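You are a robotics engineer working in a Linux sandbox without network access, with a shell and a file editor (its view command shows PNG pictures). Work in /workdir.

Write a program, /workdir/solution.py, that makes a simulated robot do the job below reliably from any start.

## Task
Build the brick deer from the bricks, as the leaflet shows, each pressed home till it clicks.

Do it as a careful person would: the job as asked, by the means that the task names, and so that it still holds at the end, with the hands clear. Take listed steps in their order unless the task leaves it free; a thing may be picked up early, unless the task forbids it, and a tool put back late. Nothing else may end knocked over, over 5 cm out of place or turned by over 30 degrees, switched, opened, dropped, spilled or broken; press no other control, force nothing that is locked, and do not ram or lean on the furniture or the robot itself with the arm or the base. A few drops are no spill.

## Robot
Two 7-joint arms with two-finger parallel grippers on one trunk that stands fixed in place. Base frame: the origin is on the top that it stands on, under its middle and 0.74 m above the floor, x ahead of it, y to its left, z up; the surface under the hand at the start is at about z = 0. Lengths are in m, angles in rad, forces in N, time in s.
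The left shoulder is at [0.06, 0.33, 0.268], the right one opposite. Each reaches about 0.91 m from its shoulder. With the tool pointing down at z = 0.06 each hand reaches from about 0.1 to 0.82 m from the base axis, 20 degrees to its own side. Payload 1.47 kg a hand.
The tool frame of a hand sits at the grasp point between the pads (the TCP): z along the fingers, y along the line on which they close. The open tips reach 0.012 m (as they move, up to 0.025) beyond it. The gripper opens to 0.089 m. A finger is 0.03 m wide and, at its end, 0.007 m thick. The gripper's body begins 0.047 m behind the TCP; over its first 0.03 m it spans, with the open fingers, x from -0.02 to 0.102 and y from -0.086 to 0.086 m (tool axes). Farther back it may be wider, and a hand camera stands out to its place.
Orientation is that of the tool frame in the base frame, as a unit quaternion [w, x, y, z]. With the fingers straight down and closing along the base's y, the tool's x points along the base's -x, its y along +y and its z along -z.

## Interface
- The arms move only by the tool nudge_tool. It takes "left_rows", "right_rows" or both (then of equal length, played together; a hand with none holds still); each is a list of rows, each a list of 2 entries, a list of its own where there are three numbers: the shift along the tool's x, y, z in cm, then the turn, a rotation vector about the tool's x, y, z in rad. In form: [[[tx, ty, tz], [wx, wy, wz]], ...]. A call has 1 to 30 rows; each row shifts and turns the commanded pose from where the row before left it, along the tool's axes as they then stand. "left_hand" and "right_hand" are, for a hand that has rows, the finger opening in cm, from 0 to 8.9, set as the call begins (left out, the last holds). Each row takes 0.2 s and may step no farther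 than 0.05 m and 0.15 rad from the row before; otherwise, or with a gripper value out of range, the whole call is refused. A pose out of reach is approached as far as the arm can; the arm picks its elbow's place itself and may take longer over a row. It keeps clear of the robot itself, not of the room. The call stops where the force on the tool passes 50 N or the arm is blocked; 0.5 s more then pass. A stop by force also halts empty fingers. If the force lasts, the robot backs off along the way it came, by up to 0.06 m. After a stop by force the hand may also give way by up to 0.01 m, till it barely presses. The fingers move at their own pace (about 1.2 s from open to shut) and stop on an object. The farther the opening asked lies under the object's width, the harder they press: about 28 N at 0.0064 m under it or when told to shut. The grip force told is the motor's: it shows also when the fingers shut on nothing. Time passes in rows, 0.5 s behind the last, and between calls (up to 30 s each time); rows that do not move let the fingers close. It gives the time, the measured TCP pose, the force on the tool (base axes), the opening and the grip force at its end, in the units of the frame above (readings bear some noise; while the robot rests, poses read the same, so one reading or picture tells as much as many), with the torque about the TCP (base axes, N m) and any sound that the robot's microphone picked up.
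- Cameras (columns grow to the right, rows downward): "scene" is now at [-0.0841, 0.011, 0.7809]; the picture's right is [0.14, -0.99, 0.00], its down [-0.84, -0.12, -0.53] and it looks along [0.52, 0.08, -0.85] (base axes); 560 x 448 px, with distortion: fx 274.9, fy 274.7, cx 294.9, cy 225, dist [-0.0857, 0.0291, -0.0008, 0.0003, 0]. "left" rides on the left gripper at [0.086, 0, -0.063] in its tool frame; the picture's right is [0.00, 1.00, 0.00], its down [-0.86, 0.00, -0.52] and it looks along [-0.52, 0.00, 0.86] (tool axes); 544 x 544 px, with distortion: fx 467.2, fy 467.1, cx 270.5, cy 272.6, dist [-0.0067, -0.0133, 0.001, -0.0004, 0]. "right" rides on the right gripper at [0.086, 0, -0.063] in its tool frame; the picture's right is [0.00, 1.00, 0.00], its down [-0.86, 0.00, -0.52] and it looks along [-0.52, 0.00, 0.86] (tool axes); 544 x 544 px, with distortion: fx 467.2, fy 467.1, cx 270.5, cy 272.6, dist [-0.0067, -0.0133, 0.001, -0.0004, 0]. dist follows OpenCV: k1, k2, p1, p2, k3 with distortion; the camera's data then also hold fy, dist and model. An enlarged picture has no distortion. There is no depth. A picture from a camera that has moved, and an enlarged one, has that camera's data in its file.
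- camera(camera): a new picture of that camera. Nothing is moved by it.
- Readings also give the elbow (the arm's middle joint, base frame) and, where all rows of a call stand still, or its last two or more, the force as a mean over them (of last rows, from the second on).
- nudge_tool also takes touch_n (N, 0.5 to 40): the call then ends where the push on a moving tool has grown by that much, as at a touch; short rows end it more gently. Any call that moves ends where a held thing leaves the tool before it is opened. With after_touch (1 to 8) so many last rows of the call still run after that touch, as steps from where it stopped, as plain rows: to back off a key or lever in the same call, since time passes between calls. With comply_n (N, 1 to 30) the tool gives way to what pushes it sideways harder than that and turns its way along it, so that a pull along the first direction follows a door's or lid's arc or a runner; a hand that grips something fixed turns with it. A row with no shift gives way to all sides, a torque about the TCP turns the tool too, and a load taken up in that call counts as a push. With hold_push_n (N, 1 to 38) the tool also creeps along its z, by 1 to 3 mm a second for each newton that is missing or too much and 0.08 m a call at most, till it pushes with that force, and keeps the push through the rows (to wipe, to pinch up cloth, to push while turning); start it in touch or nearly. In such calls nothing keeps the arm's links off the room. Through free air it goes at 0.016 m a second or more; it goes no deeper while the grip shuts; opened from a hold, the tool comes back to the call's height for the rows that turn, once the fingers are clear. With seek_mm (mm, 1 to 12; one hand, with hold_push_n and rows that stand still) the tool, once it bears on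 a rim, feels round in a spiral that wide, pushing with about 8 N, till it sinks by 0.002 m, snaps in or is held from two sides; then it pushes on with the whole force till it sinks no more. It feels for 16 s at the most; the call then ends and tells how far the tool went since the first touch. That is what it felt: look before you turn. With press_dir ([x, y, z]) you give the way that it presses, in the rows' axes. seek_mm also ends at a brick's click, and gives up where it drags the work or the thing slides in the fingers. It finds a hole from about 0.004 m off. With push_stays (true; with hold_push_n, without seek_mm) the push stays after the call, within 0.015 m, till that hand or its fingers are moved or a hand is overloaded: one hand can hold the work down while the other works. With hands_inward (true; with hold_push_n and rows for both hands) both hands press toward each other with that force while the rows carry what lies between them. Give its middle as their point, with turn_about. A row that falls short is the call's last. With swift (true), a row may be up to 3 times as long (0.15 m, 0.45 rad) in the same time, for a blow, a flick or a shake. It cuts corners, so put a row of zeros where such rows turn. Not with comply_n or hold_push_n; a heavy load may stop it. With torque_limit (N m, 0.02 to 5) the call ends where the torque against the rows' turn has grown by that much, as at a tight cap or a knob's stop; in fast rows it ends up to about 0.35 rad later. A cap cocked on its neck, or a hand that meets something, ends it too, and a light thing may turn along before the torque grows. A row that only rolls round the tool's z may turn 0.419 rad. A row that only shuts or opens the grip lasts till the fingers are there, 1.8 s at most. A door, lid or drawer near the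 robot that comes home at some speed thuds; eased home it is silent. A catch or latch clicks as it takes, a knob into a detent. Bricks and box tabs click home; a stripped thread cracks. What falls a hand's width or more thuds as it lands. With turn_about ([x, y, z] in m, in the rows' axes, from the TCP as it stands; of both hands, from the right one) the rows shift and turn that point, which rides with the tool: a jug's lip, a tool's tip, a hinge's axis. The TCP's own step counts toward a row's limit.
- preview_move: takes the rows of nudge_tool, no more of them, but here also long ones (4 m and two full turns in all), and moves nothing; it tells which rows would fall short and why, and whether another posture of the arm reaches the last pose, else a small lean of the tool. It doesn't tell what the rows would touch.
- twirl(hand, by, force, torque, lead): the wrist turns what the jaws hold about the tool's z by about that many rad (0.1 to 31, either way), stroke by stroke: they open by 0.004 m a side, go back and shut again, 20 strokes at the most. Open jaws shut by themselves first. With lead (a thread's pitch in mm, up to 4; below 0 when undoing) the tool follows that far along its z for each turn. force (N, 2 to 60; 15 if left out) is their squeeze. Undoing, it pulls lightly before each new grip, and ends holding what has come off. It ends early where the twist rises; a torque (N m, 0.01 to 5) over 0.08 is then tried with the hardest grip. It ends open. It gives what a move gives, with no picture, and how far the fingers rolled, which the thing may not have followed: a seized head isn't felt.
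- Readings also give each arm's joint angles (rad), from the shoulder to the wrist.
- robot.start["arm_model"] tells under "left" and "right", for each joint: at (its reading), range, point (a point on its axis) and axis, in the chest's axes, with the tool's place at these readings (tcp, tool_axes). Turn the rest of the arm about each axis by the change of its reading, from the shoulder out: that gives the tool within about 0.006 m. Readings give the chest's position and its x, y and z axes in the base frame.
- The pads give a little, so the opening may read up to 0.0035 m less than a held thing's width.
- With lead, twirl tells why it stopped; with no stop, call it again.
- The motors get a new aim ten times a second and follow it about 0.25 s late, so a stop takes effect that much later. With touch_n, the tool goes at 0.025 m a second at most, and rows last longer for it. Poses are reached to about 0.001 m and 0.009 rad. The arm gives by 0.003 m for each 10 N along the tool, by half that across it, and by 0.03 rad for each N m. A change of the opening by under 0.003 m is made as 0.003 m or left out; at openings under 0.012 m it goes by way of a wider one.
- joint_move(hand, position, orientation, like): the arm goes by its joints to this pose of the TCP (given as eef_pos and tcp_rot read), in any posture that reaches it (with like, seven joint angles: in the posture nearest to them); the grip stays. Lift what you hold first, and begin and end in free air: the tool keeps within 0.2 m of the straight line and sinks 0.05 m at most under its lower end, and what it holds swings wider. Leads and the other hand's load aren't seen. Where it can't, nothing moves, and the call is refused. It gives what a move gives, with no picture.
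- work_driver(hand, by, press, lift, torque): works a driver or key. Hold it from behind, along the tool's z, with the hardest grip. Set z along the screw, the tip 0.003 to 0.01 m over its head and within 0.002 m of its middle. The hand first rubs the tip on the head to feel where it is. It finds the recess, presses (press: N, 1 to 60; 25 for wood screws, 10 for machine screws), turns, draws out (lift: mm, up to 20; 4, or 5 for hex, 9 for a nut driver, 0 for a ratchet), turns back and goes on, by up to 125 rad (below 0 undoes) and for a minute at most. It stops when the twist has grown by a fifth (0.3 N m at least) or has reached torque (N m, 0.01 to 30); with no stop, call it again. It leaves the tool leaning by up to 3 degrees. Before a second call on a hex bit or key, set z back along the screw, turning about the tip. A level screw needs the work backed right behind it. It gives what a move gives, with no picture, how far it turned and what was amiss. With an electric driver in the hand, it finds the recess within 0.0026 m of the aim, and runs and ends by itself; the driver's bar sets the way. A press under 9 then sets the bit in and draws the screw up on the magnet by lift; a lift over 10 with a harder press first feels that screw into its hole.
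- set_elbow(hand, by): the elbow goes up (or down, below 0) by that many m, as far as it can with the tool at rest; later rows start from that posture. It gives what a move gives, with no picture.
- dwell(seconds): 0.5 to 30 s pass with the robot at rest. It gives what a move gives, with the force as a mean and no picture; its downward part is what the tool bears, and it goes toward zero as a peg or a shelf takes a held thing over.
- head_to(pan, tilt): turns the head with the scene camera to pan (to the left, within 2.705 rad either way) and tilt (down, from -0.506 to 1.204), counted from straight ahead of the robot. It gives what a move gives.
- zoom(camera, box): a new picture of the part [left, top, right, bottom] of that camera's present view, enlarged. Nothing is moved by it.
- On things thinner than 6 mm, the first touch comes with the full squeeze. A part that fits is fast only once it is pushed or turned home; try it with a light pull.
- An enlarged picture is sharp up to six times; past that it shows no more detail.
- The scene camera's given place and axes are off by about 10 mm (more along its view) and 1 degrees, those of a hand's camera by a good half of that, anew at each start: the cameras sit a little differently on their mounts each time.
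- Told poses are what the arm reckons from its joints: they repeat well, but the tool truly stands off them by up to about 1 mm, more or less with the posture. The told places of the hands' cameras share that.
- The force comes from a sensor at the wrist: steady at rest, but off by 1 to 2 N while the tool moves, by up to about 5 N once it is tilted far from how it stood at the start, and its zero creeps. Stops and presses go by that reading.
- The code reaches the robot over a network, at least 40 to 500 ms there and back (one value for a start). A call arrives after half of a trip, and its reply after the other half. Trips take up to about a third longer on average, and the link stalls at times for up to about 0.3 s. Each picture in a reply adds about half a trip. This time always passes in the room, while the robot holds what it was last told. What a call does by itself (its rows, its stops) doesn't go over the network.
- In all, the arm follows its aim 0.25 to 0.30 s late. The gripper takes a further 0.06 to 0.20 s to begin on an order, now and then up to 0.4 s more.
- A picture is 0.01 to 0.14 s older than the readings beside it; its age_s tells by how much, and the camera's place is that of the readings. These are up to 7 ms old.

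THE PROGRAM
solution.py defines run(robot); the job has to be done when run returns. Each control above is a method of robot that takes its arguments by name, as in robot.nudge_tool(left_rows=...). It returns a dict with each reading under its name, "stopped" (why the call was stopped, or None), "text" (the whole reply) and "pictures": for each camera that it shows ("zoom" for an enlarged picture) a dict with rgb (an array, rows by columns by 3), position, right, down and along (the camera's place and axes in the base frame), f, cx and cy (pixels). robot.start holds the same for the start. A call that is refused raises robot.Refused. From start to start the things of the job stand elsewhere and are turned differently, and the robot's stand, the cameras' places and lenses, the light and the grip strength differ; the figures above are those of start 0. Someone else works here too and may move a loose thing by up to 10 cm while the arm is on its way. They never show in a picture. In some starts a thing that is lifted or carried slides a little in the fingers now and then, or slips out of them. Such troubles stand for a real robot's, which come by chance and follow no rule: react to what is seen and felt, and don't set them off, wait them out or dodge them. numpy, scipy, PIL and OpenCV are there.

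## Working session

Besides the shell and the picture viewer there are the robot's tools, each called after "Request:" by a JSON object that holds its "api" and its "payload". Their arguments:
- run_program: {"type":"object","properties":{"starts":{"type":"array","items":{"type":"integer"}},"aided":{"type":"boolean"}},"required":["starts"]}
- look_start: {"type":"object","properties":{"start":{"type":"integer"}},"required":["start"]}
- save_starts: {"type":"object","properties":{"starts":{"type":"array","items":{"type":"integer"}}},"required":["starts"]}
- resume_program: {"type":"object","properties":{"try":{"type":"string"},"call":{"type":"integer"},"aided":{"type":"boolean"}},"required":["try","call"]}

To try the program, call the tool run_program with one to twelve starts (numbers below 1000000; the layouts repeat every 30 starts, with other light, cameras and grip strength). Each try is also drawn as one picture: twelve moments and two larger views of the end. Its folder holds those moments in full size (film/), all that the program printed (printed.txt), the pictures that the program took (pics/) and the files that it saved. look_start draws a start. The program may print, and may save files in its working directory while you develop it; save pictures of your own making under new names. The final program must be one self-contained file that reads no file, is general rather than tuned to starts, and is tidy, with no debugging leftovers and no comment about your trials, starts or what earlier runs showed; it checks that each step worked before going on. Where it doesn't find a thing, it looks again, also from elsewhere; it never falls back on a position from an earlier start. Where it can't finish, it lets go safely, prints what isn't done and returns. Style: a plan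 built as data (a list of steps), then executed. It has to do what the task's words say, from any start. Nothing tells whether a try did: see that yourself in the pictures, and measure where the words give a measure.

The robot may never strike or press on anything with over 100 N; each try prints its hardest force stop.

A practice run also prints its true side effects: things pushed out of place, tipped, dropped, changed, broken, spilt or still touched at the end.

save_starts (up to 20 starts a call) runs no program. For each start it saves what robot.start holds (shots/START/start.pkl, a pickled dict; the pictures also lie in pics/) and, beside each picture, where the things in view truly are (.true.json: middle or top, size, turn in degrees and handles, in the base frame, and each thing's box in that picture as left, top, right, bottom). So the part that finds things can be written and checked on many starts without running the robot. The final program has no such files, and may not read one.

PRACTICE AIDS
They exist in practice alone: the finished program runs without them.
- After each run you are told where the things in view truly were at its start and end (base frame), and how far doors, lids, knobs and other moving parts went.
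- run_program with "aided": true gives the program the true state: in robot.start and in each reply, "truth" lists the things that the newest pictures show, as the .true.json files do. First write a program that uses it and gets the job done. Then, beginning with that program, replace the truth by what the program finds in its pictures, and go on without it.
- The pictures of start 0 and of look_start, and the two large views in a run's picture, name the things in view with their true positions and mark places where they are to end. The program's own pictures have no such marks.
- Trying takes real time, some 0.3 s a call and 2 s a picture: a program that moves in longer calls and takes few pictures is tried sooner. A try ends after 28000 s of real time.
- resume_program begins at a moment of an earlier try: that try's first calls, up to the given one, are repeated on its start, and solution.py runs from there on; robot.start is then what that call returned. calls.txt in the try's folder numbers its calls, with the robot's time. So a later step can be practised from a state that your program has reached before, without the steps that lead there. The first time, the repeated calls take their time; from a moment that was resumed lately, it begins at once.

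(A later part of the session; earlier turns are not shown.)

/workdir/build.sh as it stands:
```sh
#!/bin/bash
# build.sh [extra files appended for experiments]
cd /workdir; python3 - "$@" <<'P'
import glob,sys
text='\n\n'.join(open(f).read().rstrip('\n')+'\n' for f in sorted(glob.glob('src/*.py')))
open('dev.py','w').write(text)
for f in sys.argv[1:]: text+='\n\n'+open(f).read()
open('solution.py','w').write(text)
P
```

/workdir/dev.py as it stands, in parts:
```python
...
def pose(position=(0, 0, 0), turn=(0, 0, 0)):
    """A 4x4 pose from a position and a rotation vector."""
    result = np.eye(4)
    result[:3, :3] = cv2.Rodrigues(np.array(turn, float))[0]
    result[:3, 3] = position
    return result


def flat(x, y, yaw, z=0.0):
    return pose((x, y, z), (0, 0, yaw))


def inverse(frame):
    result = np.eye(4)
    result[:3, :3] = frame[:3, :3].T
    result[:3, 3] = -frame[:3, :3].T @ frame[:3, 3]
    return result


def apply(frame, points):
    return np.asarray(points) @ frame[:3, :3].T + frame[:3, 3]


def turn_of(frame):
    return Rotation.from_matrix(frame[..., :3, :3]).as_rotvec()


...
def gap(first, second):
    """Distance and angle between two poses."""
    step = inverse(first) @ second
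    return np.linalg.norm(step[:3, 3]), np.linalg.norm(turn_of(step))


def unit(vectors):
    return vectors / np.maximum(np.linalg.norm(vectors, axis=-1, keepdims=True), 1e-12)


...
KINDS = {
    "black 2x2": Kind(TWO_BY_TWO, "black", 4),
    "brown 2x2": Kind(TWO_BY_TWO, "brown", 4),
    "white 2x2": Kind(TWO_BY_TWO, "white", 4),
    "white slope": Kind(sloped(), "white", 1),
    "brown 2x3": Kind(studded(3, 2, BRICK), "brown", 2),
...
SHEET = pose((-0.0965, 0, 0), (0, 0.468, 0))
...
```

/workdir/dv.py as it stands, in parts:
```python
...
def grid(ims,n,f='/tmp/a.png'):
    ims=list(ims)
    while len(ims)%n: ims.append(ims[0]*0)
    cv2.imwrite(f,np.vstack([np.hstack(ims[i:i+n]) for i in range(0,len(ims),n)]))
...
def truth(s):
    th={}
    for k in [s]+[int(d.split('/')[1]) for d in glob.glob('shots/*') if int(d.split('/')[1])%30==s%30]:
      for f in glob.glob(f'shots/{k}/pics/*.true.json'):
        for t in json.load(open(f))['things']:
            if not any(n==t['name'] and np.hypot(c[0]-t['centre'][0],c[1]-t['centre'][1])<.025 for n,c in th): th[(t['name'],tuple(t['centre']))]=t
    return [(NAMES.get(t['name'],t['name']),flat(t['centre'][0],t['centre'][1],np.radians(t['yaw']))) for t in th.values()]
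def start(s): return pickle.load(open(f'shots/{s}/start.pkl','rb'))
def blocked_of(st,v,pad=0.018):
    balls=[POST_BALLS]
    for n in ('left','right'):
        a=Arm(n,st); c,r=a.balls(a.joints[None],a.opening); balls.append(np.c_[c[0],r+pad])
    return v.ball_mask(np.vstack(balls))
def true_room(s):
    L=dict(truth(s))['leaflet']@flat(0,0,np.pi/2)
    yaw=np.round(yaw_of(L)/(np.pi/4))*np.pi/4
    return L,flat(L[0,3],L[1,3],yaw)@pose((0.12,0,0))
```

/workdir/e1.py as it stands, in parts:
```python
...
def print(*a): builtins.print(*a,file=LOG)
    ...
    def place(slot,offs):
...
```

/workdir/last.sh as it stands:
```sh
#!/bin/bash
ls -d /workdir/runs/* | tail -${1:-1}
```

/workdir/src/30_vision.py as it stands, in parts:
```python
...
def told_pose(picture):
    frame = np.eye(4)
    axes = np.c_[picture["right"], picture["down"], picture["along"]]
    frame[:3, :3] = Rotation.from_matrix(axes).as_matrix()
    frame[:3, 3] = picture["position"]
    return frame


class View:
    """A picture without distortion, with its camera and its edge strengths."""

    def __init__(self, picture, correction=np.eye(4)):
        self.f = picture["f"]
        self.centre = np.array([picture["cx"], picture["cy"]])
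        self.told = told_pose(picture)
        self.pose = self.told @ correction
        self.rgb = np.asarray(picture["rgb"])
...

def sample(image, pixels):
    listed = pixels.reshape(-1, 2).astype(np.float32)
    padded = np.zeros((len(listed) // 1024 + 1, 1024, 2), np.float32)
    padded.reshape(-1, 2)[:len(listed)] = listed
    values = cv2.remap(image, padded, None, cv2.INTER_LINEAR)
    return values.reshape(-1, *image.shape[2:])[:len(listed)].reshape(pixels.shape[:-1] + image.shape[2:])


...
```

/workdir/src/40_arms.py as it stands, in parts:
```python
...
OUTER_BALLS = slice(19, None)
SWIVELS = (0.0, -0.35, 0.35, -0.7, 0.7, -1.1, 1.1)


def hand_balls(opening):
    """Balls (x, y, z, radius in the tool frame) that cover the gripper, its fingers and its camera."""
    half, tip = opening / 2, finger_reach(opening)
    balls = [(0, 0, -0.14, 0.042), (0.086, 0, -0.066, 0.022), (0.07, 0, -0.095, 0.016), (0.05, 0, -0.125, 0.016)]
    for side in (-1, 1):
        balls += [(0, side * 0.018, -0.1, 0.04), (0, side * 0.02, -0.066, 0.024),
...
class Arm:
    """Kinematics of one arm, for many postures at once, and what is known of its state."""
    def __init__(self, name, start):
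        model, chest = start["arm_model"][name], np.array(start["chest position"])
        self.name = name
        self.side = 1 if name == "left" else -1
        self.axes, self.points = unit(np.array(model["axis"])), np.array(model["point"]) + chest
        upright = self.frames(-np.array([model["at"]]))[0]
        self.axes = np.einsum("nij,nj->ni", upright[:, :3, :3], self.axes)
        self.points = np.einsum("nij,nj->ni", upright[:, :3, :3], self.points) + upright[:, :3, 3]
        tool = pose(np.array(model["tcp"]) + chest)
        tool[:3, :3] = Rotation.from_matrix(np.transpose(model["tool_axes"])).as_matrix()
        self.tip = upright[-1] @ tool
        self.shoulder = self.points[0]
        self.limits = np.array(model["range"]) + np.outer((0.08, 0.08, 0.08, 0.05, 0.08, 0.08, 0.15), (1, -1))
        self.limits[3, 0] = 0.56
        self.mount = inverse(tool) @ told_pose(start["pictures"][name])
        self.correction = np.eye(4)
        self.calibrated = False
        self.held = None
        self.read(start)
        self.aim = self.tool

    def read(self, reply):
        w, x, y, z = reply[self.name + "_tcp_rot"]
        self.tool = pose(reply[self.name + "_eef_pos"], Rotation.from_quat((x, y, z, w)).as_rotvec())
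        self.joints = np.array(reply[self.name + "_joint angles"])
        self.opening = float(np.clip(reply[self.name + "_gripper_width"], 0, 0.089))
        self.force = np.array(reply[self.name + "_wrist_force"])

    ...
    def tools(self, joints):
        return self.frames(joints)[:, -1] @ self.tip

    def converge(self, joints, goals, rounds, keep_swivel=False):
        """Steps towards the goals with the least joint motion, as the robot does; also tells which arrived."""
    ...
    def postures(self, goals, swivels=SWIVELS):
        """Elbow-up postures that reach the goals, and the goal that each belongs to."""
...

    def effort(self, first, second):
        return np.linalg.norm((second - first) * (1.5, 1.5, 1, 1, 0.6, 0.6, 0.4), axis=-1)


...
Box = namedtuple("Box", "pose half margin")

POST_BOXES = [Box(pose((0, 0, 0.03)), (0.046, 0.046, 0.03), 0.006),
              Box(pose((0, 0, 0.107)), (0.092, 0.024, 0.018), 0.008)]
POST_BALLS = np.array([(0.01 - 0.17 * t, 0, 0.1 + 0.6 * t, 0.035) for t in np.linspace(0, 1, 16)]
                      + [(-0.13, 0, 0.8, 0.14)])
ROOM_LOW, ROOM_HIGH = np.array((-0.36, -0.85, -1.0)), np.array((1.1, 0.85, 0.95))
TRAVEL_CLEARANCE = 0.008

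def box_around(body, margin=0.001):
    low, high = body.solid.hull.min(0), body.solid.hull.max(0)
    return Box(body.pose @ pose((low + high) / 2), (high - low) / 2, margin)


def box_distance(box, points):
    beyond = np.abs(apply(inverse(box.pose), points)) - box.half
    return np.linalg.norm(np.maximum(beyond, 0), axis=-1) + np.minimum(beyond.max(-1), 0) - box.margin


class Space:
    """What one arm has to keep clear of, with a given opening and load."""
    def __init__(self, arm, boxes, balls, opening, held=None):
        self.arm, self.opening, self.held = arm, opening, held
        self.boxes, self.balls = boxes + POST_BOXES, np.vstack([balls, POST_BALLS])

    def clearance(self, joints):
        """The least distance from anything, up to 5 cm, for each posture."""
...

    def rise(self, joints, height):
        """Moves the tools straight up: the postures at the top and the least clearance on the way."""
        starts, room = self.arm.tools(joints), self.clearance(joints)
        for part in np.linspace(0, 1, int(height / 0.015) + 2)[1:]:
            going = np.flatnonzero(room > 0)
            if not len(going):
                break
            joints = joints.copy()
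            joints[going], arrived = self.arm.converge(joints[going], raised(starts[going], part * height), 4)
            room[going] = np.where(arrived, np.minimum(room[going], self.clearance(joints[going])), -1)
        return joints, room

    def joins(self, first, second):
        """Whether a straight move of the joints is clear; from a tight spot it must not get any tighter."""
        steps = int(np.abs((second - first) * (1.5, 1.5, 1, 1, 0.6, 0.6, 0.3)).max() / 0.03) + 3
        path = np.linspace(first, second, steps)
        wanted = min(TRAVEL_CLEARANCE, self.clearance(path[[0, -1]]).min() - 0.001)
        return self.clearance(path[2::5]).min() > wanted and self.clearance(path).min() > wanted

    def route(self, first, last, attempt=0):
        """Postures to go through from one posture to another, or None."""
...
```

View /tmp/a.png

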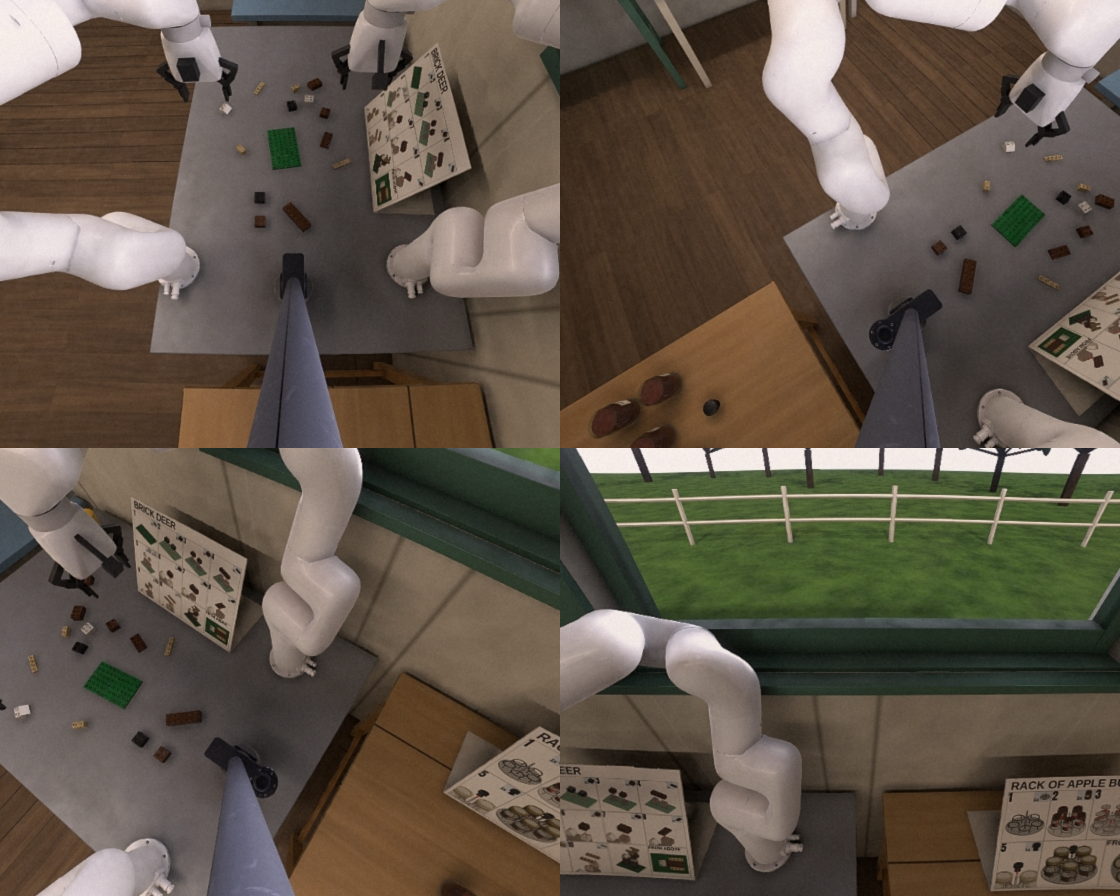

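```bash
cd /workdir
python3 - <<'E'
p='src/40_arms.py'; s=open(p).read()
a=s.index('POST_BOXES = '); b=s.index('ROOM_LOW, ROOM_HIGH')
s=s[:a]+s[b:]
s=s.replace('''def box_around(''','''def head_post(pan):
    """Boxes and balls that cover the post, which turns with the head."""
    frame = flat(0, 0, pan)
    boxes = [Box(frame @ pose((0, 0, 0.03)), (0.046, 0.046, 0.03), 0.006),
             Box(frame @ pose((0, 0, 0.107)), (0.092, 0.024, 0.018), 0.008)]
    pole = np.linspace((0.01, 0, 0.1, 0.035), (-0.16, 0, 0.7, 0.035), 16)
    balls = np.vstack([pole, (-0.13, 0, 0.8, 0.14)])
    return boxes, np.c_[apply(frame, balls[:, :3]), balls[:, 3]]


def box_around(''')
s=s.replace("self.boxes, self.balls = boxes + POST_BOXES, np.vstack([balls, POST_BALLS])","self.boxes, self.balls = boxes, balls")
s=s.replace('''SWIVELS = (0.0, -0.35, 0.35, -0.7, 0.7, -1.1, 1.1)
''','''SWIVELS = (0.0, -0.35, 0.35, -0.7, 0.7, -1.1, 1.1)
PARKED = (-0.04, -0.42, 0.3, 1.28, 0.14, 2.2)


def downward(point, yaw, lean=0.0):
    """A tool pose with the fingers down and the camera towards yaw; lean tips the fingers to the camera's side."""
    return flat(point[0], point[1], yaw, point[2]) @ pose(turn=(np.pi, 0, 0)) @ pose(turn=(0, lean, 0))
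''')
s=s.replace('''    def effort(''','''    def parked(self):
        return np.r_[PARKED, np.clip(self.joints[6], *self.limits[6])]

    def cover(self, joints, margin):
        centres, radii = self.balls(joints[None], self.opening, self.held)
        return np.c_[centres[0], radii + margin]

    def effort(''')
open(p,'w').write(s)
p='dv.py'; s=open(p).read()
s=s.replace("balls=[POST_BALLS]","balls=[head_post(st['head pan, tilt'][0])[1]]")
open(p,'w').write(s)
E
./build.sh; cat > /tmp/m.py <<'E'
import sys; sys.path.insert(0,'/workdir')
from dv import *
for s in range(30):
    st=start(s); L,W=true_room(s)
    arms=[Arm(n,st) for n in ('left','right')]
    if s==0: print(arms[0].tools(arms[0].parked()[None]),arms[0].limits.T)
    out=[]
    for a,b in (arms,arms[::-1]):
        path=np.linspace(a.joints,a.parked(),30)
        c,r=a.balls(path,.089)
        w=-(apply(inverse(W),c)[...,0]+r).max(1)
        lf=(box_distance(Box(L@SHEET@pose((.06,0,.1485)),(.06,.21,.1485),0),c)-r).min(1)
        bx,bl=head_post(st['head pan, tilt'][0])
        cl=Space(a,bx,np.vstack([bl,b.cover(b.joints,0)]),.089).clearance(path)
        z=a.tools(path)[:,2,3]
        out+=['|',np.array([w[0],w.min(),w[-1]]).round(3),np.array([lf[0],lf.min()]).round(3),cl.min().round(3),(z.min()-z[0]).round(3)]
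        a.joints=a.parked()
    print(s,*out)
E
python3 /tmp/m.py
```

```text
[[[-0.9341 -0.3519  0.0599  0.2736]
  [-0.3529  0.9356 -0.0066  0.2031]
  [-0.0537 -0.0273 -0.9982  0.591 ]
  [ 0.      0.      0.      1.    ]]] [[-2.9743 -1.9446 -2.9743  0.56   -2.9743 -1.5781 -2.9043]
 [ 2.9743  1.9795  2.9743  3.1091  2.9743  3.0267  2.9043]]
0 | [0.651 0.589 0.589] [0.54 0.54] 0.05 0.0 | [-0.021 -0.028  0.041] [0.105 0.105] 0.05 0.0
1 | [0.511 0.511 0.588] [0.416 0.416] 0.05 0.0 | [-0.028 -0.028  0.039] [0.186 0.186] 0.05 0.0
2 | [-0.002 -0.003  0.034] [0.058 0.058] 0.05 0.0 | [0.639 0.583 0.583] [0.522 0.522] 0.05 0.0
3 | [0.572 0.572 0.573] [0.459 0.459] 0.05 0.0 | [-0.051 -0.051  0.029] [0.189 0.189] 0.05 0.0
4 | [0.514 0.514 0.576] [0.423 0.423] 0.05 0.0 | [-0.034 -0.034  0.031] [0.13 0.13] 0.05 0.0
5 | [0.013 0.006 0.028] [0.088 0.088] 0.05 0.0 | [0.715 0.573 0.573] [0.533 0.532] 0.05 0.0
6 | [-0.034 -0.039 -0.007] [0.092 0.092] 0.05 0.0 | [0.563 0.542 0.554] [0.506 0.506] 0.05 0.0
7 | [-0.058 -0.058  0.02 ] [0.078 0.078] 0.05 0.0 | [0.5  0.5  0.57] [0.425 0.425] 0.05 0.0
8 | [0.231 0.231 0.437] [0.115 0.115] 0.05 0.0 | [0.312 0.308 0.429] [0.26 0.26] 0.05 0.0
9 | [0.088 0.052 0.123] [0.05 0.05] 0.05 0.0 | [0.45  0.397 0.419] [0.373 0.366] 0.05 0.0
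10 | [0.023 0.015 0.044] [0.045 0.045] 0.05 0.0 | [0.642 0.593 0.593] [0.539 0.539] 0.05 0.0
11 | [0.475 0.475 0.589] [0.397 0.397] 0.05 0.0 | [-0.058 -0.058  0.041] [0.097 0.097] 0.05 0.0
12 | [0.392 0.392 0.45 ] [0.328 0.328] 0.05 0.0 | [0.156 0.131 0.196] [0.109 0.109] 0.05 0.0
13 | [0.513 0.513 0.571] [0.395 0.395] 0.05 0.0 | [-0.048 -0.048  0.026] [0.11 0.11] 0.05 0.0
14 | [0.607 0.451 0.458] [0.444 0.444] 0.05 0.0 | [0.154 0.115 0.164] [0.145 0.137] 0.05 0.0
15 | [0.472 0.415 0.435] [0.416 0.407] 0.05 0.0 | [0.129 0.091 0.138] [0.141 0.132] 0.05 0.0
16 | [0.175 0.175 0.451] [0.132 0.132] 0.05 0.0 | [0.28  0.275 0.45 ] [0.189 0.189] 0.05 0.0
17 | [0.008 0.003 0.031] [0.043 0.043] 0.05 0.0 | [0.59  0.581 0.581] [0.487 0.487] 0.05 0.0
18 | [0.554 0.43  0.46 ] [0.453 0.414] 0.05 0.0 | [0.149 0.095 0.166] [0.124 0.119] 0.05 0.0
19 | [0.572 0.44  0.454] [0.448 0.445] 0.05 0.0 | [0.147 0.087 0.159] [0.126 0.118] 0.05 0.0
20 | [0.015 0.004 0.037] [0.175 0.175] 0.05 0.0 | [0.634 0.586 0.586] [0.543 0.543] 0.05 0.0
21 | [0.302 0.3   0.387] [0.246 0.246] 0.05 0.0 | [0.211 0.211 0.394] [0.147 0.147] 0.05 0.0
22 | [0.571 0.388 0.389] [0.422 0.422] 0.05 0.0 | [0.118 0.078 0.125] [0.138 0.13 ] 0.05 0.0
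23 | [-0.079 -0.079  0.026] [0.062 0.062] 0.05 0.0 | [0.471 0.471 0.574] [0.383 0.383] 0.05 0.0
24 | [0.562 0.562 0.589] [0.475 0.475] 0.05 0.0 | [-0.045 -0.045  0.044] [0.173 0.173] 0.05 0.0
25 | [0.364 0.358 0.465] [0.291 0.291] 0.05 0.0 | [0.3   0.299 0.468] [0.223 0.223] 0.05 0.0
26 | [-0.006 -0.006  0.044] [0.094 0.094] 0.05 0.0 | [0.565 0.565 0.593] [0.449 0.449] 0.05 0.0
27 | [0.283 0.283 0.455] [0.194 0.194] 0.05 0.0 | [0.283 0.28  0.45 ] [0.204 0.204] 0.05 0.0
28 | [0.612 0.599 0.599] [0.494 0.494] 0.05 0.0 | [-0.008 -0.008  0.055] [0.076 0.076] 0.05 0.0
29 | [0.528 0.528 0.595] [0.427 0.427] 0.05 0.0 | [-0.034 -0.034  0.05 ] [0.125 0.125] 0.05 0.0
```

```bash
cd /workdir && grep -h -o '"name": "plastic cup"[^}]*' shots/{2,8,9,12,0,1,16}/pics/*.true.json | cut -c1-150 | sort -u | head; python3 - <<'E'
p='src/30_vision.py'; s=open(p).read()
a=s.index('class View:'); b=s.index('def sample(')
s=s[:a]+'''class Camera:
    """A pinhole camera at a place."""

    def __init__(self, picture, frame):
        self.f = picture["f"]
        self.centre = np.array([picture["cx"], picture["cy"]])
        self.shape = np.array(np.shape(picture["rgb"])[1::-1])
        self.pose = frame

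    @property
    def eye(self):
        return self.pose[:3, 3]

    def project(self, points):
        local = (points - self.eye) @ self.pose[:3, :3]
        return self.centre + self.f * local[..., :2] / np.maximum(local[..., 2:], 1e-3)

    def rays(self, pixels):
        return (np.asarray(pixels, float) - self.centre) / self.f @ self.pose[:3, :2].T + self.pose[:3, 2]

    def ground(self, pixels, height=0.0):
        """Where the rays of these pixels meet a level plane."""
        rays = self.rays(pixels)
        return self.eye + rays * (height - self.eye[2]) / np.minimum(rays[..., 2:], -1e-3)

    def pixels(self, step=1):
        return np.dstack(np.meshgrid(*(np.arange((step - 1) / 2, size, step) for size in self.shape)))

    def shows(self, pixels, margin=3):
        return ((pixels >= margin) & (pixels <= self.shape - 1 - margin)).all(-1)

    def scale(self, point):
        """Pixels to the metre at this point."""
        return self.f / np.maximum((point - self.eye) @ self.pose[:3, 2], 0.02)

    def normals(self, points, tangents):
        along = unit(self.project(points + 1e-4 * tangents) - self.project(points))
        return np.stack([-along[..., 1], along[..., 0]], -1)

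    def meets(self, balls, rays):
        """Which of these rays run into any of the balls."""
        apart = balls[:, :3] - self.eye
        spare = (apart ** 2).sum(1) - balls[:, 3] ** 2
        return (unit(rays) @ apart[spare > 0].T > np.sqrt(spare[spare > 0])).any(-1)

    def mask(self, bodies=(), balls=None):
        """The pixels that show any of these bodies or balls."""
        mask = np.zeros(self.shape[::-1], np.uint8)
        if balls is not None:
            coarse = self.meets(balls, self.rays(self.pixels(4))).astype(np.uint8)
            mask = cv2.resize(coarse, mask.shape[::-1], interpolation=cv2.INTER_NEAREST)
        for body in bodies:
            points = apply(body.pose, np.vstack([body.solid.hull, body.solid.points]))
            points = points[(points - self.eye) @ self.pose[:3, 2] > 0.015]
            if len(points) > 2:
                cv2.fillConvexPoly(mask, cv2.convexHull(np.round(self.project(points)).astype(np.int32)), 1)
        return mask > 0


class View(Camera):
    """A picture without distortion, with its camera and its edge strengths."""

    def __init__(self, picture, correction=np.eye(4), tint=1.0):
        self.told = told_pose(picture)
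        super().__init__(picture, self.told @ correction)
        self.rgb = np.asarray(picture["rgb"])
        if picture.get("dist") is not None:
            lens = np.array([[self.f, 0, picture["cx"]], [0, picture["fy"], picture["cy"]], [0, 0, 1]])
            ideal = np.array([[self.f, 0, picture["cx"]], [0, self.f, picture["cy"]], [0, 0, 1]])
            maps = cv2.initUndistortRectifyMap(lens, np.array(picture["dist"], float), None, ideal,
                                               self.rgb.shape[1::-1], cv2.CV_32FC1)
            self.rgb = cv2.remap(self.rgb, *maps, cv2.INTER_CUBIC, borderMode=cv2.BORDER_REPLICATE)
        self.smooth = cv2.GaussianBlur(np.float32(self.rgb / tint), (0, 0), 0.8)
        across = cv2.Scharr(self.smooth, -1, 1, 0, scale=1 / 32)
        down = cv2.Scharr(self.smooth, -1, 0, 1, scale=1 / 32)
        self.tensor = np.dstack([(across * across).sum(2), (across * down).sum(2), (down * down).sum(2)])
        self.slope = np.sqrt(self.tensor[..., 0] + self.tensor[..., 2])
        self.noise = max(float(np.percentile(self.slope, 35)), 0.4)

    def greenness(self):
        red, green, blue = np.moveaxis(self.smooth, -1, 0)
        return (green - np.maximum(red, blue)) / (green + 15)

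    def edge_strength(self, pixels, normals):
        """Strength of an edge across these normals, in units of the picture's grain."""
        xx, xy, yy = np.moveaxis(sample(self.tensor, pixels), -1, 0)
        across = xx * normals[..., 0] ** 2 + 2 * xy * normals[..., 0] * normals[..., 1] + yy * normals[..., 1] ** 2
        return np.sqrt(np.maximum(across - 2 * (xx + yy - across), 0)) / self.noise


'''+s[b:]
open(p,'w').write(s)

p='src/40_arms.py'; s=open(p).read()
s=s.replace('''        self.mount = inverse(tool) @ told_pose(start["pictures"][name])
        self.correction = np.eye(4)
        self.calibrated = False
        self.held = None
        self.read(start)
        self.aim = self.tool
''','''        self.read(start)
        self.lens = start["pictures"][name]
        self.mount = inverse(self.tool) @ told_pose(self.lens)
        self.correction = np.eye(4)
        self.tint = np.ones(3)
        self.calibrated = False
        self.held = None
''')
s=s.replace('''    def cover(self, joints, margin):
        centres, radii = self.balls(joints[None], self.opening, self.held)
        return np.c_[centres[0], radii + margin]
''','''    def cover(self, joints, margin):
        centres, radii = self.balls(joints[None], self.opening, self.held)
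        return np.c_[centres[0], radii + margin]

    def camera(self, tool):
        return Camera(self.lens, tool @ self.mount @ self.correction)

    def facing(self, target, distance, yaw, lean):
        """A tool pose from which the hand's camera has the target in the middle of its picture."""
        tool = downward((0, 0, 0), yaw, lean)
        return pose(target - apply(tool @ self.mount, (0, 0, distance))) @ tool
''')
a=s.index('    def rise('); b=s.index('    def joins(')
s=s[:a]+'''    def glide(self, joints, goals):
        """Follows straight moves of the tool: the postures at their ends and the least clearance on the way."""
        starts, room = self.arm.tools(joints), self.clearance(joints)
        shifts = goals[:, :3, 3] - starts[:, :3, 3]
        turns = turn_of(goals[:, :3, :3] @ starts[:, :3, :3].transpose(0, 2, 1))
        steps = int(max(np.linalg.norm(shifts, axis=1).max() / 0.012, np.linalg.norm(turns, axis=1).max() / 0.1)) + 1
        joints = joints.copy()
        for part in np.linspace(0, 1, steps + 1)[1:]:
            going = np.flatnonzero(room > 0)
            if not len(going):
                break
            between = starts[going].copy()
            between[:, :3, :3] = Rotation.from_rotvec(part * turns[going]).as_matrix() @ between[:, :3, :3]
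            between[:, :3, 3] += part * shifts[going]
            joints[going], arrived = self.arm.converge(joints[going], between, 4)
            room[going] = np.where(arrived, np.minimum(room[going], self.clearance(joints[going])), -1)
        return joints, room

'''+s[b:]
open(p,'w').write(s)
E
cat > src/45_rig.py <<'E'
# ---------------------------------------------------------------- the robot's controls

STILL = [[0.0, 0.0, 0.0], [0.0, 0.0, 0.0]]
WIDE_OPEN = 0.089


class Setback(Exception):
    """Something did not go as planned; the step may be tried again."""


class Rig:
    """Calls the robot's controls and keeps the arms' state up to date."""

    def __init__(self, robot):
        self.robot = robot
        self.arms = [Arm(name, robot.start) for name in ("left", "right")]
        self.pan, self.tilt = robot.start["head pan, tilt"]

    def other(self, arm):
        return self.arms[1 - self.arms.index(arm)]

    def call(self, control, **arguments):
        try:
            reply = getattr(self.robot, control)(**arguments)
        except self.robot.Refused as refusal:
            raise Setback(f"{control} was refused: {refusal}") from refusal
        for arm in self.arms:
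            arm.read(reply)
        self.pan, self.tilt = reply["head pan, tilt"]
        return reply

    def play(self, arm, rows, opening=None, **options):
        if opening is not None:
            options[arm.name + "_hand"] = float(np.clip(100 * opening, 0, 100 * WIDE_OPEN))
        return self.call("nudge_tool", **{arm.name + "_rows": rows}, **options)

    def glide(self, arm, goal, step=0.04, rest=2, **options):
        """Moves the tool in a straight line."""
        distance, angle = gap(arm.tool, goal)
        count = min(int(max(distance / step, angle / 0.12)) + 1, 30 - rest)
        turn = turn_of(inverse(arm.tool) @ goal) / count
        shift = 100 * (goal[:3, 3] - arm.tool[:3, 3]) / count
        rows = [[((arm.tool @ pose(turn=i * turn))[:3, :3].T @ shift).tolist(), turn.tolist()] for i in range(count)]
        return self.play(arm, rows + [STILL] * rest, **options)

    def set_fingers(self, arm, opening):
        return self.play(arm, [STILL] * 2, opening)

    def swing(self, arm, joints):
        """Moves the joints in a straight line, in pieces short enough for the robot to keep to it."""
        pieces = int(np.abs(joints - arm.joints)[:6].max() / 1.0) + 1
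        for posture in np.linspace(arm.joints, joints, pieces + 1)[1:]:
            tool = arm.tools(posture[None])[0]
            x, y, z, w = Rotation.from_matrix(tool[:3, :3]).as_quat().tolist()
            reply = self.call("joint_move", hand=arm.name, position=tool[:3, 3].tolist(), orientation=[w, x, y, z],
                              like=posture.tolist())
            if reply["stopped"]:
                raise Setback(f"the {arm.name} arm was stopped: {reply['stopped']}")

    def picture(self, camera, box=None):
        if box is None:
            return self.call("camera", camera=camera)["pictures"][camera]
        return self.call("zoom", camera=camera, box=[int(edge) for edge in box])["pictures"]["zoom"]

    def look(self, arm, box=None):
        return View(self.picture(arm.name, box), arm.correction, arm.tint)
E
cat > e2.py <<'E'
import json,time
LOG=open('log.txt','w')
def log(*a): print(*a,file=LOG,flush=True)
def run(robot):
    rig=Rig(robot); t0=time.time()
    key=str([round(x,2) for x in robot.start['right_eef_pos']])
    for a in rig.arms:
        rig.swing(a,a.parked()); log(a.joints,a.parked())
    log(rig.call('camera',camera='scene')['text'])
    th=min(TRUTH,key=lambda t:np.abs(np.array(t['key'])-np.r_[robot.start['left_eef_pos'],robot.start['right_eef_pos']]).sum())
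    L,W=np.array(th['L']),np.array(th['W']); things=[(k,np.array(p)) for k,p in th['things']]
    bx,bl=head_post(rig.pan)
    bx+=[Box(L@SHEET@pose((.06,0,.1485)),(.06,.21,.1485),0.015),Box(W@pose((.5,0,.5)),(.5,2,1),0)]
    rng=np.random.default_rng(int(robot.start['pictures']['scene']['rgb'].sum())%1000)
    bricks=[p for k,p in things if k in KINDS]; base=[p for k,p in things if k=='base'][0]
    for a in rig.arms:
        o=rig.other(a)
        sp=Space(a,bx,np.vstack([bl,o.cover(o.joints,.012)]),.089)
        near=sorted(bricks,key=lambda p:np.linalg.norm(p[:3,3]-a.shoulder)+rng.random()*.4)
        for target,d,leans in [(base,.27,(.54,.25))]*2+[(near[0],.5,(.54,.25,0)),(near[4],.45,(.54,.25,0))]+[(p,.18,(0,)) for p in near[:4]]:
            goals=[a.facing(target[:3,3],d,y,l) for y in np.arange(12)*np.pi/6 for l in leans]
            J,w=a.postures(goals,(0,.4,-.4))
            if not len(J): continue
            J=J[sp.clearance(J)>.02]
            if not len(J): continue
            j=J[np.argmin(a.effort(a.joints,J)*.3+np.abs(J[:,2])+rng.random(len(J))*1.5)]
            t=time.time(); r=sp.route(a.joints,j)
            if r is None: log('no route'); continue
            t=time.time()-t
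            try:
                for q in r: rig.swing(a,q)
            except Setback as e: log('SETBACK',e); print(e); continue
            log(a.name,d,len(r),round(t,2),np.abs(a.joints-j).max().round(3),gap(a.tool,a.tools(j[None])[0]))
            rig.picture(a.name)
        for q in sp.route(a.joints,a.parked()): rig.swing(a,q)
E
cat > mktruth.py <<'E'
from dv import *
T=[]
for s in range(30):
    st=start(s); L,W=true_room(s)
    T.append(dict(key=list(st['left_eef_pos'])+list(st['right_eef_pos']),L=L.round(4).tolist(),W=W.round(4).tolist(),things=[(k,p.round(4).tolist()) for k,p in truth(s)]))
open('truth_data.py','w').write('TRUTH='+json.dumps(T,default=float)+'\n')
K=np.array([t['key'] for t in T]); D=np.abs(K[:,None]-K[None]).sum(2)+np.eye(30); print(D.min())
print(max(np.abs(np.r_[start(s+30)['left_eef_pos'],start(s+30)['right_eef_pos']]-K[s]).sum() for s in range(30)))
E
./build.sh; python3 mktruth.py; ./build.sh truth_data.py e2.py
```

```text
"name": "plastic cup", "centre": [0.67, 0.43, 0.048], "size": [0.072, 0.068, 0.095], "yaw": -90.0, "tilt": 0, "foot_top_z": [0.0, 0.095]
"name": "plastic cup", "centre": [0.67, 0.43, 0.048], "size": [0.072, 0.068, 0.095], "yaw": -90.0, "tilt": 0, "foot_top_z": [0.0, 0.095], "box": [103,
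"name": "plastic cup", "centre": [0.67, 0.43, 0.048], "size": [0.072, 0.068, 0.095], "yaw": -90.0, "tilt": 0, "foot_top_z": [0.0, 0.095], "box": [398,
"name": "plastic cup", "centre": [0.67, 0.53, 0.048], "size": [0.072, 0.068, 0.095], "yaw": -90.0, "tilt": 0, "foot_top_z": [0.0, 0.095]
"name": "plastic cup", "centre": [0.67, 0.53, 0.048], "size": [0.072, 0.068, 0.095], "yaw": -90.0, "tilt": 0, "foot_top_z": [0.0, 0.095], "box": [191,
"name": "plastic cup", "centre": [0.67, 0.53, 0.048], "size": [0.072, 0.068, 0.095], "yaw": -90.0, "tilt": 0, "foot_top_z": [0.0, 0.095], "box": [485,
0.05290000000000006
0.48190000000000005
```

```bash
cd /workdir && sed -i 's/^for s in range(30):/for s in range(60):/; /^K=np/,$d' mktruth.py && python3 mktruth.py && ./build.sh truth_data.py e2.py
```

```text
(no output)
```

Request:
{"api": "run_program", "payload": {"starts": [1,8,58]}}

```text
start 1: the program crashed; ended at 6 s after 4 calls; force stops 0; side effects: none; picture: runs/015_start1/film.png
truly, at the start (base frame, m): green base plate middle [0.673, 0.157, 0.005], turned -64.0 degrees; black two-by-two brick middle [0.33, 0.251, 0.012], turned 72.0 degrees; black two-by-two brick middle [0.797, 0.154, 0.012], turned 112.0 degrees; brown two-by-two brick middle [0.514, -0.085, 0.012], turned 27.0 degrees; brown two-by-two brick middle [0.843, -0.051, 0.012], turned 58.0 degrees; brown two-by-six brick middle [0.358, -0.061, 0.012], turned -166.0 degrees; white two-by-two sloped brick middle [0.454, -0.045, 0.012], turned -179.0 degrees; white two-by-two brick middle [0.586, -0.07, 0.012], turned 119.0 degrees; brown two-by-two brick middle [0.75, 0.014, 0.012], turned 67.0 degrees; brown two-by-three brick middle [0.653, -0.184, 0.012], turned 148.0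 degrees; brown two-by-four building plate middle [0.221, -0.019, 0.005], turned -43.0 degrees; beige one-by-two brick middle [0.642, -0.067, 0.012], turned -94.0 degrees; beige one-by-two brick middle [0.612, 0.03, 0.012], turned 15.0 degrees; beige one-by-four building plate middle [0.379, 0.032, 0.005], turned -68.0 degrees; beige one-by-four building plate middle [0.715, -0.075, 0.005], turned 66.0 degrees; leaflet middle [0.63, -0.348, 0.133], turned 176.0 degrees
truly, at the end (base frame, m): green base plate middle [0.673, 0.157, 0.005], turned -64.0 degrees; black two-by-two brick middle [0.33, 0.251, 0.012], turned 72.0 degrees; black two-by-two brick middle [0.797, 0.154, 0.012], turned 112.0 degrees; brown two-by-two brick middle [0.514, -0.085, 0.012], turned 27.0 degrees; brown two-by-two brick middle [0.843, -0.051, 0.012], turned 58.0 degrees; brown two-by-six brick middle [0.358, -0.061, 0.012], turned -166.0 degrees; white two-by-two sloped brick middle [0.454, -0.045, 0.012], turned -179.0 degrees; white two-by-two brick middle [0.586, -0.07, 0.012], turned 119.0 degrees; brown two-by-two brick middle [0.75, 0.014, 0.012], turned 67.0 degrees; brown two-by-three brick middle [0.653, -0.184, 0.012], turned 148.0 degrees; brown two-by-four building plate middle [0.221, -0.019, 0.005], turned -43.0 degrees; beige one-by-two brick middle [0.642, -0.067, 0.012], turned -94.0 degrees; beige one-by-two brick middle [0.612, 0.03, 0.012], turned 15.0 degrees; beige one-by-four building plate middle [0.379, 0.032, 0.005], turned -68.0 degrees; beige one-by-four building plate middle [0.715, -0.075, 0.005], turned 66.0 degrees
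Traceback (most recent call last):
  File "solution.py", line 816, in run
    log(rig.call('camera',camera='scene')['text'])
        ~~~~~~~~^^^^^^^^^^^^^^^^^^^^^^^^^
  File "solution.py", line 685, in call
    arm.read(reply)
    ~~~~~~~~^^^^^^^
  File "solution.py", line 457, in read
    w, x, y, z = reply[self.name + "_tcp_rot"]
                 ~~~~~^^^^^^^^^^^^^^^^^^^^^^^^
KeyError: 'left_tcp_rot'

start 8: the program crashed; ended at 5 s after 4 calls; force stops 0; side effects: none; picture: runs/015_start8/film.png
truly, at the start (base frame, m): green base plate middle [0.283, 0.035, 0.005], turned -88.0 degrees; black two-by-two brick middle [0.162, 0.038, 0.012], turned -156.0 degrees; brown two-by-two brick middle [0.271, -0.157, 0.012], turned -74.0 degrees; brown two-by-two brick middle [0.184, 0.297, 0.012], turned 139.0 degrees; brown two-by-six brick middle [0.443, 0.057, 0.012], turned -83.0 degrees; white two-by-two sloped brick middle [0.544, 0.311, 0.012], turned -127.0 degrees; white two-by-two brick middle [0.381, 0.125, 0.012], turned -127.0 degrees; brown two-by-two brick middle [0.244, 0.321, 0.012], turned 37.0 degrees; brown two-by-three brick middle [0.387, 0.35, 0.012], turned -43.0 degrees; brown two-by-four building plate middle [0.359, -0.283, 0.005], turned 90.0 degrees; beige one-by-two brick middle [0.439, 0.147, 0.012], turned -141.0 degrees; beige one-by-two brick middle [0.124, -0.17, 0.012], turned 72.0 degrees; beige one-by-four building plate middle [0.182, -0.177, 0.005], turned -77.0 degrees; beige one-by-four building plate middle [0.172, 0.097, 0.005], turned 28.0 degrees; leaflet middle [0.626, 0.049, 0.133], turned -79.0 degrees; plastic cup middle [0.67, 0.53, 0.048], turned -90.0 degrees
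truly, at the end (base frame, m): green base plate middle [0.283, 0.035, 0.005], turned -88.0 degrees; black two-by-two brick middle [0.162, 0.038, 0.012], turned -156.0 degrees; brown two-by-two brick middle [0.271, -0.157, 0.012], turned -74.0 degrees; brown two-by-two brick middle [0.184, 0.297, 0.012], turned 139.0 degrees; brown two-by-six brick middle [0.443, 0.057, 0.012], turned -83.0 degrees; white two-by-two sloped brick middle [0.544, 0.311, 0.012], turned -127.0 degrees; white two-by-two brick middle [0.381, 0.125, 0.012], turned -127.0 degrees; brown two-by-two brick middle [0.244, 0.321, 0.012], turned 37.0 degrees; brown two-by-three brick middle [0.387, 0.35, 0.012], turned -43.0 degrees; brown two-by-four building plate middle [0.359, -0.283, 0.005], turned 90.0 degrees; beige one-by-two brick middle [0.439, 0.147, 0.012], turned -141.0 degrees; beige one-by-two brick middle [0.124, -0.17, 0.012], turned 72.0 degrees; beige one-by-four building plate middle [0.182, -0.177, 0.005], turned -77.0 degrees; beige one-by-four building plate middle [0.172, 0.097, 0.005], turned 28.0 degrees
Traceback (most recent call last):
  File "solution.py", line 816, in run
    log(rig.call('camera',camera='scene')['text'])
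        ~~~~~~~~^^^^^^^^^^^^^^^^^^^^^^^^^
  File "solution.py", line 685, in call
    arm.read(reply)
    ~~~~~~~~^^^^^^^
  File "solution.py", line 457, in read
    w, x, y, z = reply[self.name + "_tcp_rot"]
                 ~~~~~^^^^^^^^^^^^^^^^^^^^^^^^
KeyError: 'left_tcp_rot'

start 58: the program crashed; ended at 6 s after 4 calls; force stops 0; side effects: none; picture: runs/015_start58/film.png
truly, at the start (base frame, m): green base plate middle [0.39, 0.135, 0.005], turned -160.0 degrees; black two-by-two brick middle [0.451, -0.162, 0.012], turned 117.0 degrees; black two-by-two brick middle [0.849, -0.053, 0.012], turned 129.0 degrees; brown two-by-two brick middle [0.277, 0.014, 0.012], turned 30.0 degrees; brown two-by-two brick middle [0.578, 0.019, 0.012], turned 41.0 degrees; brown two-by-six brick middle [0.13, 0.152, 0.012], turned -154.0 degrees; white two-by-two sloped brick middle [0.857, 0.019, 0.012], turned -137.0 degrees; white two-by-two brick middle [0.855, -0.2, 0.012], turned -143.0 degrees; brown two-by-two brick middle [0.702, -0.149, 0.012], turned 171.0 degrees; brown two-by-three brick middle [0.591, -0.136, 0.012], turned 83.0 degrees; brown two-by-four building plate middle [0.363, -0.07, 0.005], turned -15.0 degrees; beige one-by-two brick middle [0.648, 0.153, 0.012], turned -13.0 degrees; beige one-by-two brick middle [0.275, -0.052, 0.012], turned 149.0 degrees; beige one-by-four building plate middle [0.319, -0.137, 0.005], turned -149.0 degrees; beige one-by-four building plate middle [0.468, -0.092, 0.005], turned 2.0 degrees; leaflet middle [0.406, -0.364, 0.133], turned -180.0 degrees
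truly, at the end (base frame, m): green base plate middle [0.39, 0.135, 0.005], turned -160.0 degrees; black two-by-two brick middle [0.451, -0.162, 0.012], turned 117.0 degrees; black two-by-two brick middle [0.849, -0.053, 0.012], turned 129.0 degrees; brown two-by-two brick middle [0.277, 0.014, 0.012], turned 30.0 degrees; brown two-by-two brick middle [0.578, 0.019, 0.012], turned 41.0 degrees; brown two-by-six brick middle [0.13, 0.152, 0.012], turned -154.0 degrees; white two-by-two sloped brick middle [0.857, 0.019, 0.012], turned -137.0 degrees; white two-by-two brick middle [0.855, -0.2, 0.012], turned -143.0 degrees; brown two-by-two brick middle [0.702, -0.149, 0.012], turned 171.0 degrees; brown two-by-three brick middle [0.591, -0.136, 0.012], turned 83.0 degrees; brown two-by-four building plate middle [0.363, -0.07, 0.005], turned -15.0 degrees; beige one-by-two brick middle [0.648, 0.153, 0.012], turned -13.0 degrees; beige one-by-two brick middle [0.275, -0.052, 0.012], turned 149.0 degrees; beige one-by-four building plate middle [0.319, -0.137, 0.005], turned -149.0 degrees; beige one-by-four building plate middle [0.468, -0.092, 0.005], turned 2.0 degrees
Traceback (most recent call last):
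  File "solution.py", line 816, in run
    log(rig.call('camera',camera='scene')['text'])
        ~~~~~~~~^^^^^^^^^^^^^^^^^^^^^^^^^
  File "solution.py", line 685, in call
    arm.read(reply)
    ~~~~~~~~^^^^^^^
  File "solution.py", line 457, in read
    w, x, y, z = reply[self.name + "_tcp_rot"]
                 ~~~~~^^^^^^^^^^^^^^^^^^^^^^^^
KeyError: 'left_tcp_rot'
```

```bash
cd /workdir && python3 - <<'E'
p='src/45_rig.py'; s=open(p).read()
s=s.replace('''            return self.call("camera", camera=camera)["pictures"][camera]
        return self.call("zoom", camera=camera, box=[int(edge) for edge in box])["pictures"]["zoom"]''','''            return self.robot.camera(camera=camera)["pictures"][camera]
        return self.robot.zoom(camera=camera, box=[int(edge) for edge in box])["pictures"]["zoom"]''')
open(p,'w').write(s)
E
sed -i "s/log(rig.call('camera',camera='scene')\['text'\])/rig.picture('scene'); rig.picture('scene',[130,80,430,340])/" e2.py; ./build.sh truth_data.py e2.py
```

```text
(no output)
```

Request:
{"api": "run_program", "payload": {"starts": [58]}}

```text
start 58: the program ran to its end; ended at 58 s after 42 calls; force stops 0; side effects: none; picture: runs/016_start58/film.png
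truly, at the start (base frame, m): green base plate middle [0.39, 0.135, 0.005], turned -160.0 degrees; black two-by-two brick middle [0.451, -0.162, 0.012], turned 117.0 degrees; black two-by-two brick middle [0.849, -0.053, 0.012], turned 129.0 degrees; brown two-by-two brick middle [0.277, 0.014, 0.012], turned 30.0 degrees; brown two-by-two brick middle [0.578, 0.019, 0.012], turned 41.0 degrees; brown two-by-six brick middle [0.13, 0.152, 0.012], turned -154.0 degrees; white two-by-two sloped brick middle [0.857, 0.019, 0.012], turned -137.0 degrees; white two-by-two brick middle [0.855, -0.2, 0.012], turned -143.0 degrees; brown two-by-two brick middle [0.702, -0.149, 0.012], turned 171.0 degrees; brown two-by-three brick middle [0.591, -0.136, 0.012], turned 83.0 degrees; brown two-by-four building plate middle [0.363, -0.07, 0.005], turned -15.0 degrees; beige one-by-two brick middle [0.648, 0.153, 0.012], turned -13.0 degrees; beige one-by-two brick middle [0.275, -0.052, 0.012], turned 149.0 degrees; beige one-by-four building plate middle [0.319, -0.137, 0.005], turned -149.0 degrees; beige one-by-four building plate middle [0.468, -0.092, 0.005], turned 2.0 degrees; leaflet middle [0.406, -0.364, 0.133], turned -180.0 degrees
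truly, at the end (base frame, m): green base plate middle [0.39, 0.135, 0.005], turned -160.0 degrees; black two-by-two brick middle [0.451, -0.162, 0.012], turned 117.0 degrees; black two-by-two brick middle [0.849, -0.053, 0.012], turned 129.0 degrees; brown two-by-two brick middle [0.277, 0.014, 0.012], turned 30.0 degrees; brown two-by-two brick middle [0.578, 0.019, 0.012], turned 41.0 degrees; brown two-by-six brick middle [0.13, 0.152, 0.012], turned -154.0 degrees; white two-by-two sloped brick middle [0.857, 0.019, 0.012], turned -137.0 degrees; white two-by-two brick middle [0.855, -0.2, 0.012], turned -143.0 degrees; brown two-by-two brick middle [0.702, -0.149, 0.012], turned 171.0 degrees; brown two-by-three brick middle [0.591, -0.136, 0.012], turned 83.0 degrees; brown two-by-four building plate middle [0.363, -0.07, 0.005], turned -15.0 degrees; beige one-by-two brick middle [0.648, 0.153, 0.012], turned -13.0 degrees; beige one-by-two brick middle [0.275, -0.052, 0.012], turned 149.0 degrees; beige one-by-four building plate middle [0.319, -0.137, 0.005], turned -149.0 degrees; beige one-by-four building plate middle [0.468, -0.092, 0.005], turned 2.0 degrees
```

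```bash
cd /workdir; d=$(./last.sh); cat $d/log.txt; ls $d/pics/*.png | wc -l; tail -3 $d/calls.txt; python3 -c "
from dv import *
fs=sorted(glob.glob('$d/pics/*.png'))[3:]
grid([cv2.resize(cv2.imread(f),(380,380),interpolation=cv2.INTER_AREA) for f in fs],5)"
```

```text
[ 0.01  -0.414  0.279  1.279  0.124  2.197 -2.464] [-0.04  -0.42   0.3    1.28   0.14   2.2   -2.464]
[ 0.01  -0.421  0.274  1.286  0.129  2.192 -2.524] [-0.04  -0.42   0.3    1.28   0.14   2.2   -2.524]
left 0.27 1 0.0 0.026 (np.float64(0.00023630278590558565), np.float64(0.003509008047500614))
left 0.27 1 0.0 0.026 (np.float64(0.00016997552286115785), np.float64(0.003509008047500614))
left 0.5 1 0.01 0.006 (np.float64(0.00036365656500202907), np.float64(0.004021212910439837))
left 0.45 1 0.01 0.061 (np.float64(0.00042191526394809355), np.float64(0.004059229738208265))
left 0.18 1 0.0 0.115 (np.float64(0.0005174830753485435), np.float64(0.0030040615467695026))
left 0.18 1 0.0 0.008 (np.float64(0.0013351471686762141), np.float64(0.004316454571055724))
left 0.18 1 0.0 0.007 (np.float64(0.000450080887636635), np.float64(0.003608486812694906))
right 0.27 1 0.01 0.038 (np.float64(0.0006795623959858832), np.float64(0.002007267253661198))
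right 0.27 1 0.0 0.016 (np.float64(0.000922076761024131), np.float64(0.0029952915266900516))
right 0.5 1 0.01 0.015 (np.float64(0.0006380761352118139), np.float64(0.0042284512295714715))
right 0.45 1 0.0 0.106 (np.float64(0.001878978641063395), np.float64(0.010006575923195692))
right 0.18 1 0.0 0.017 (np.float64(0.0004838528623925449), np.float64(0.006633225602461911))
right 0.18 1 0.0 0.052 (np.float64(0.000759899362247741), np.float64(0.0028440738158782746))
right 0.18 1 0.01 0.111 (np.float64(0.0008458867947869122), np.float64(0.005292290782074361))
right 0.18 1 0.0 0.022 (np.float64(0.0008978600079619569), np.float64(0.002661178758829771))
20
40 54.3 s camera
41 56.4 s joint_move
42 58.3 s joint_move
```

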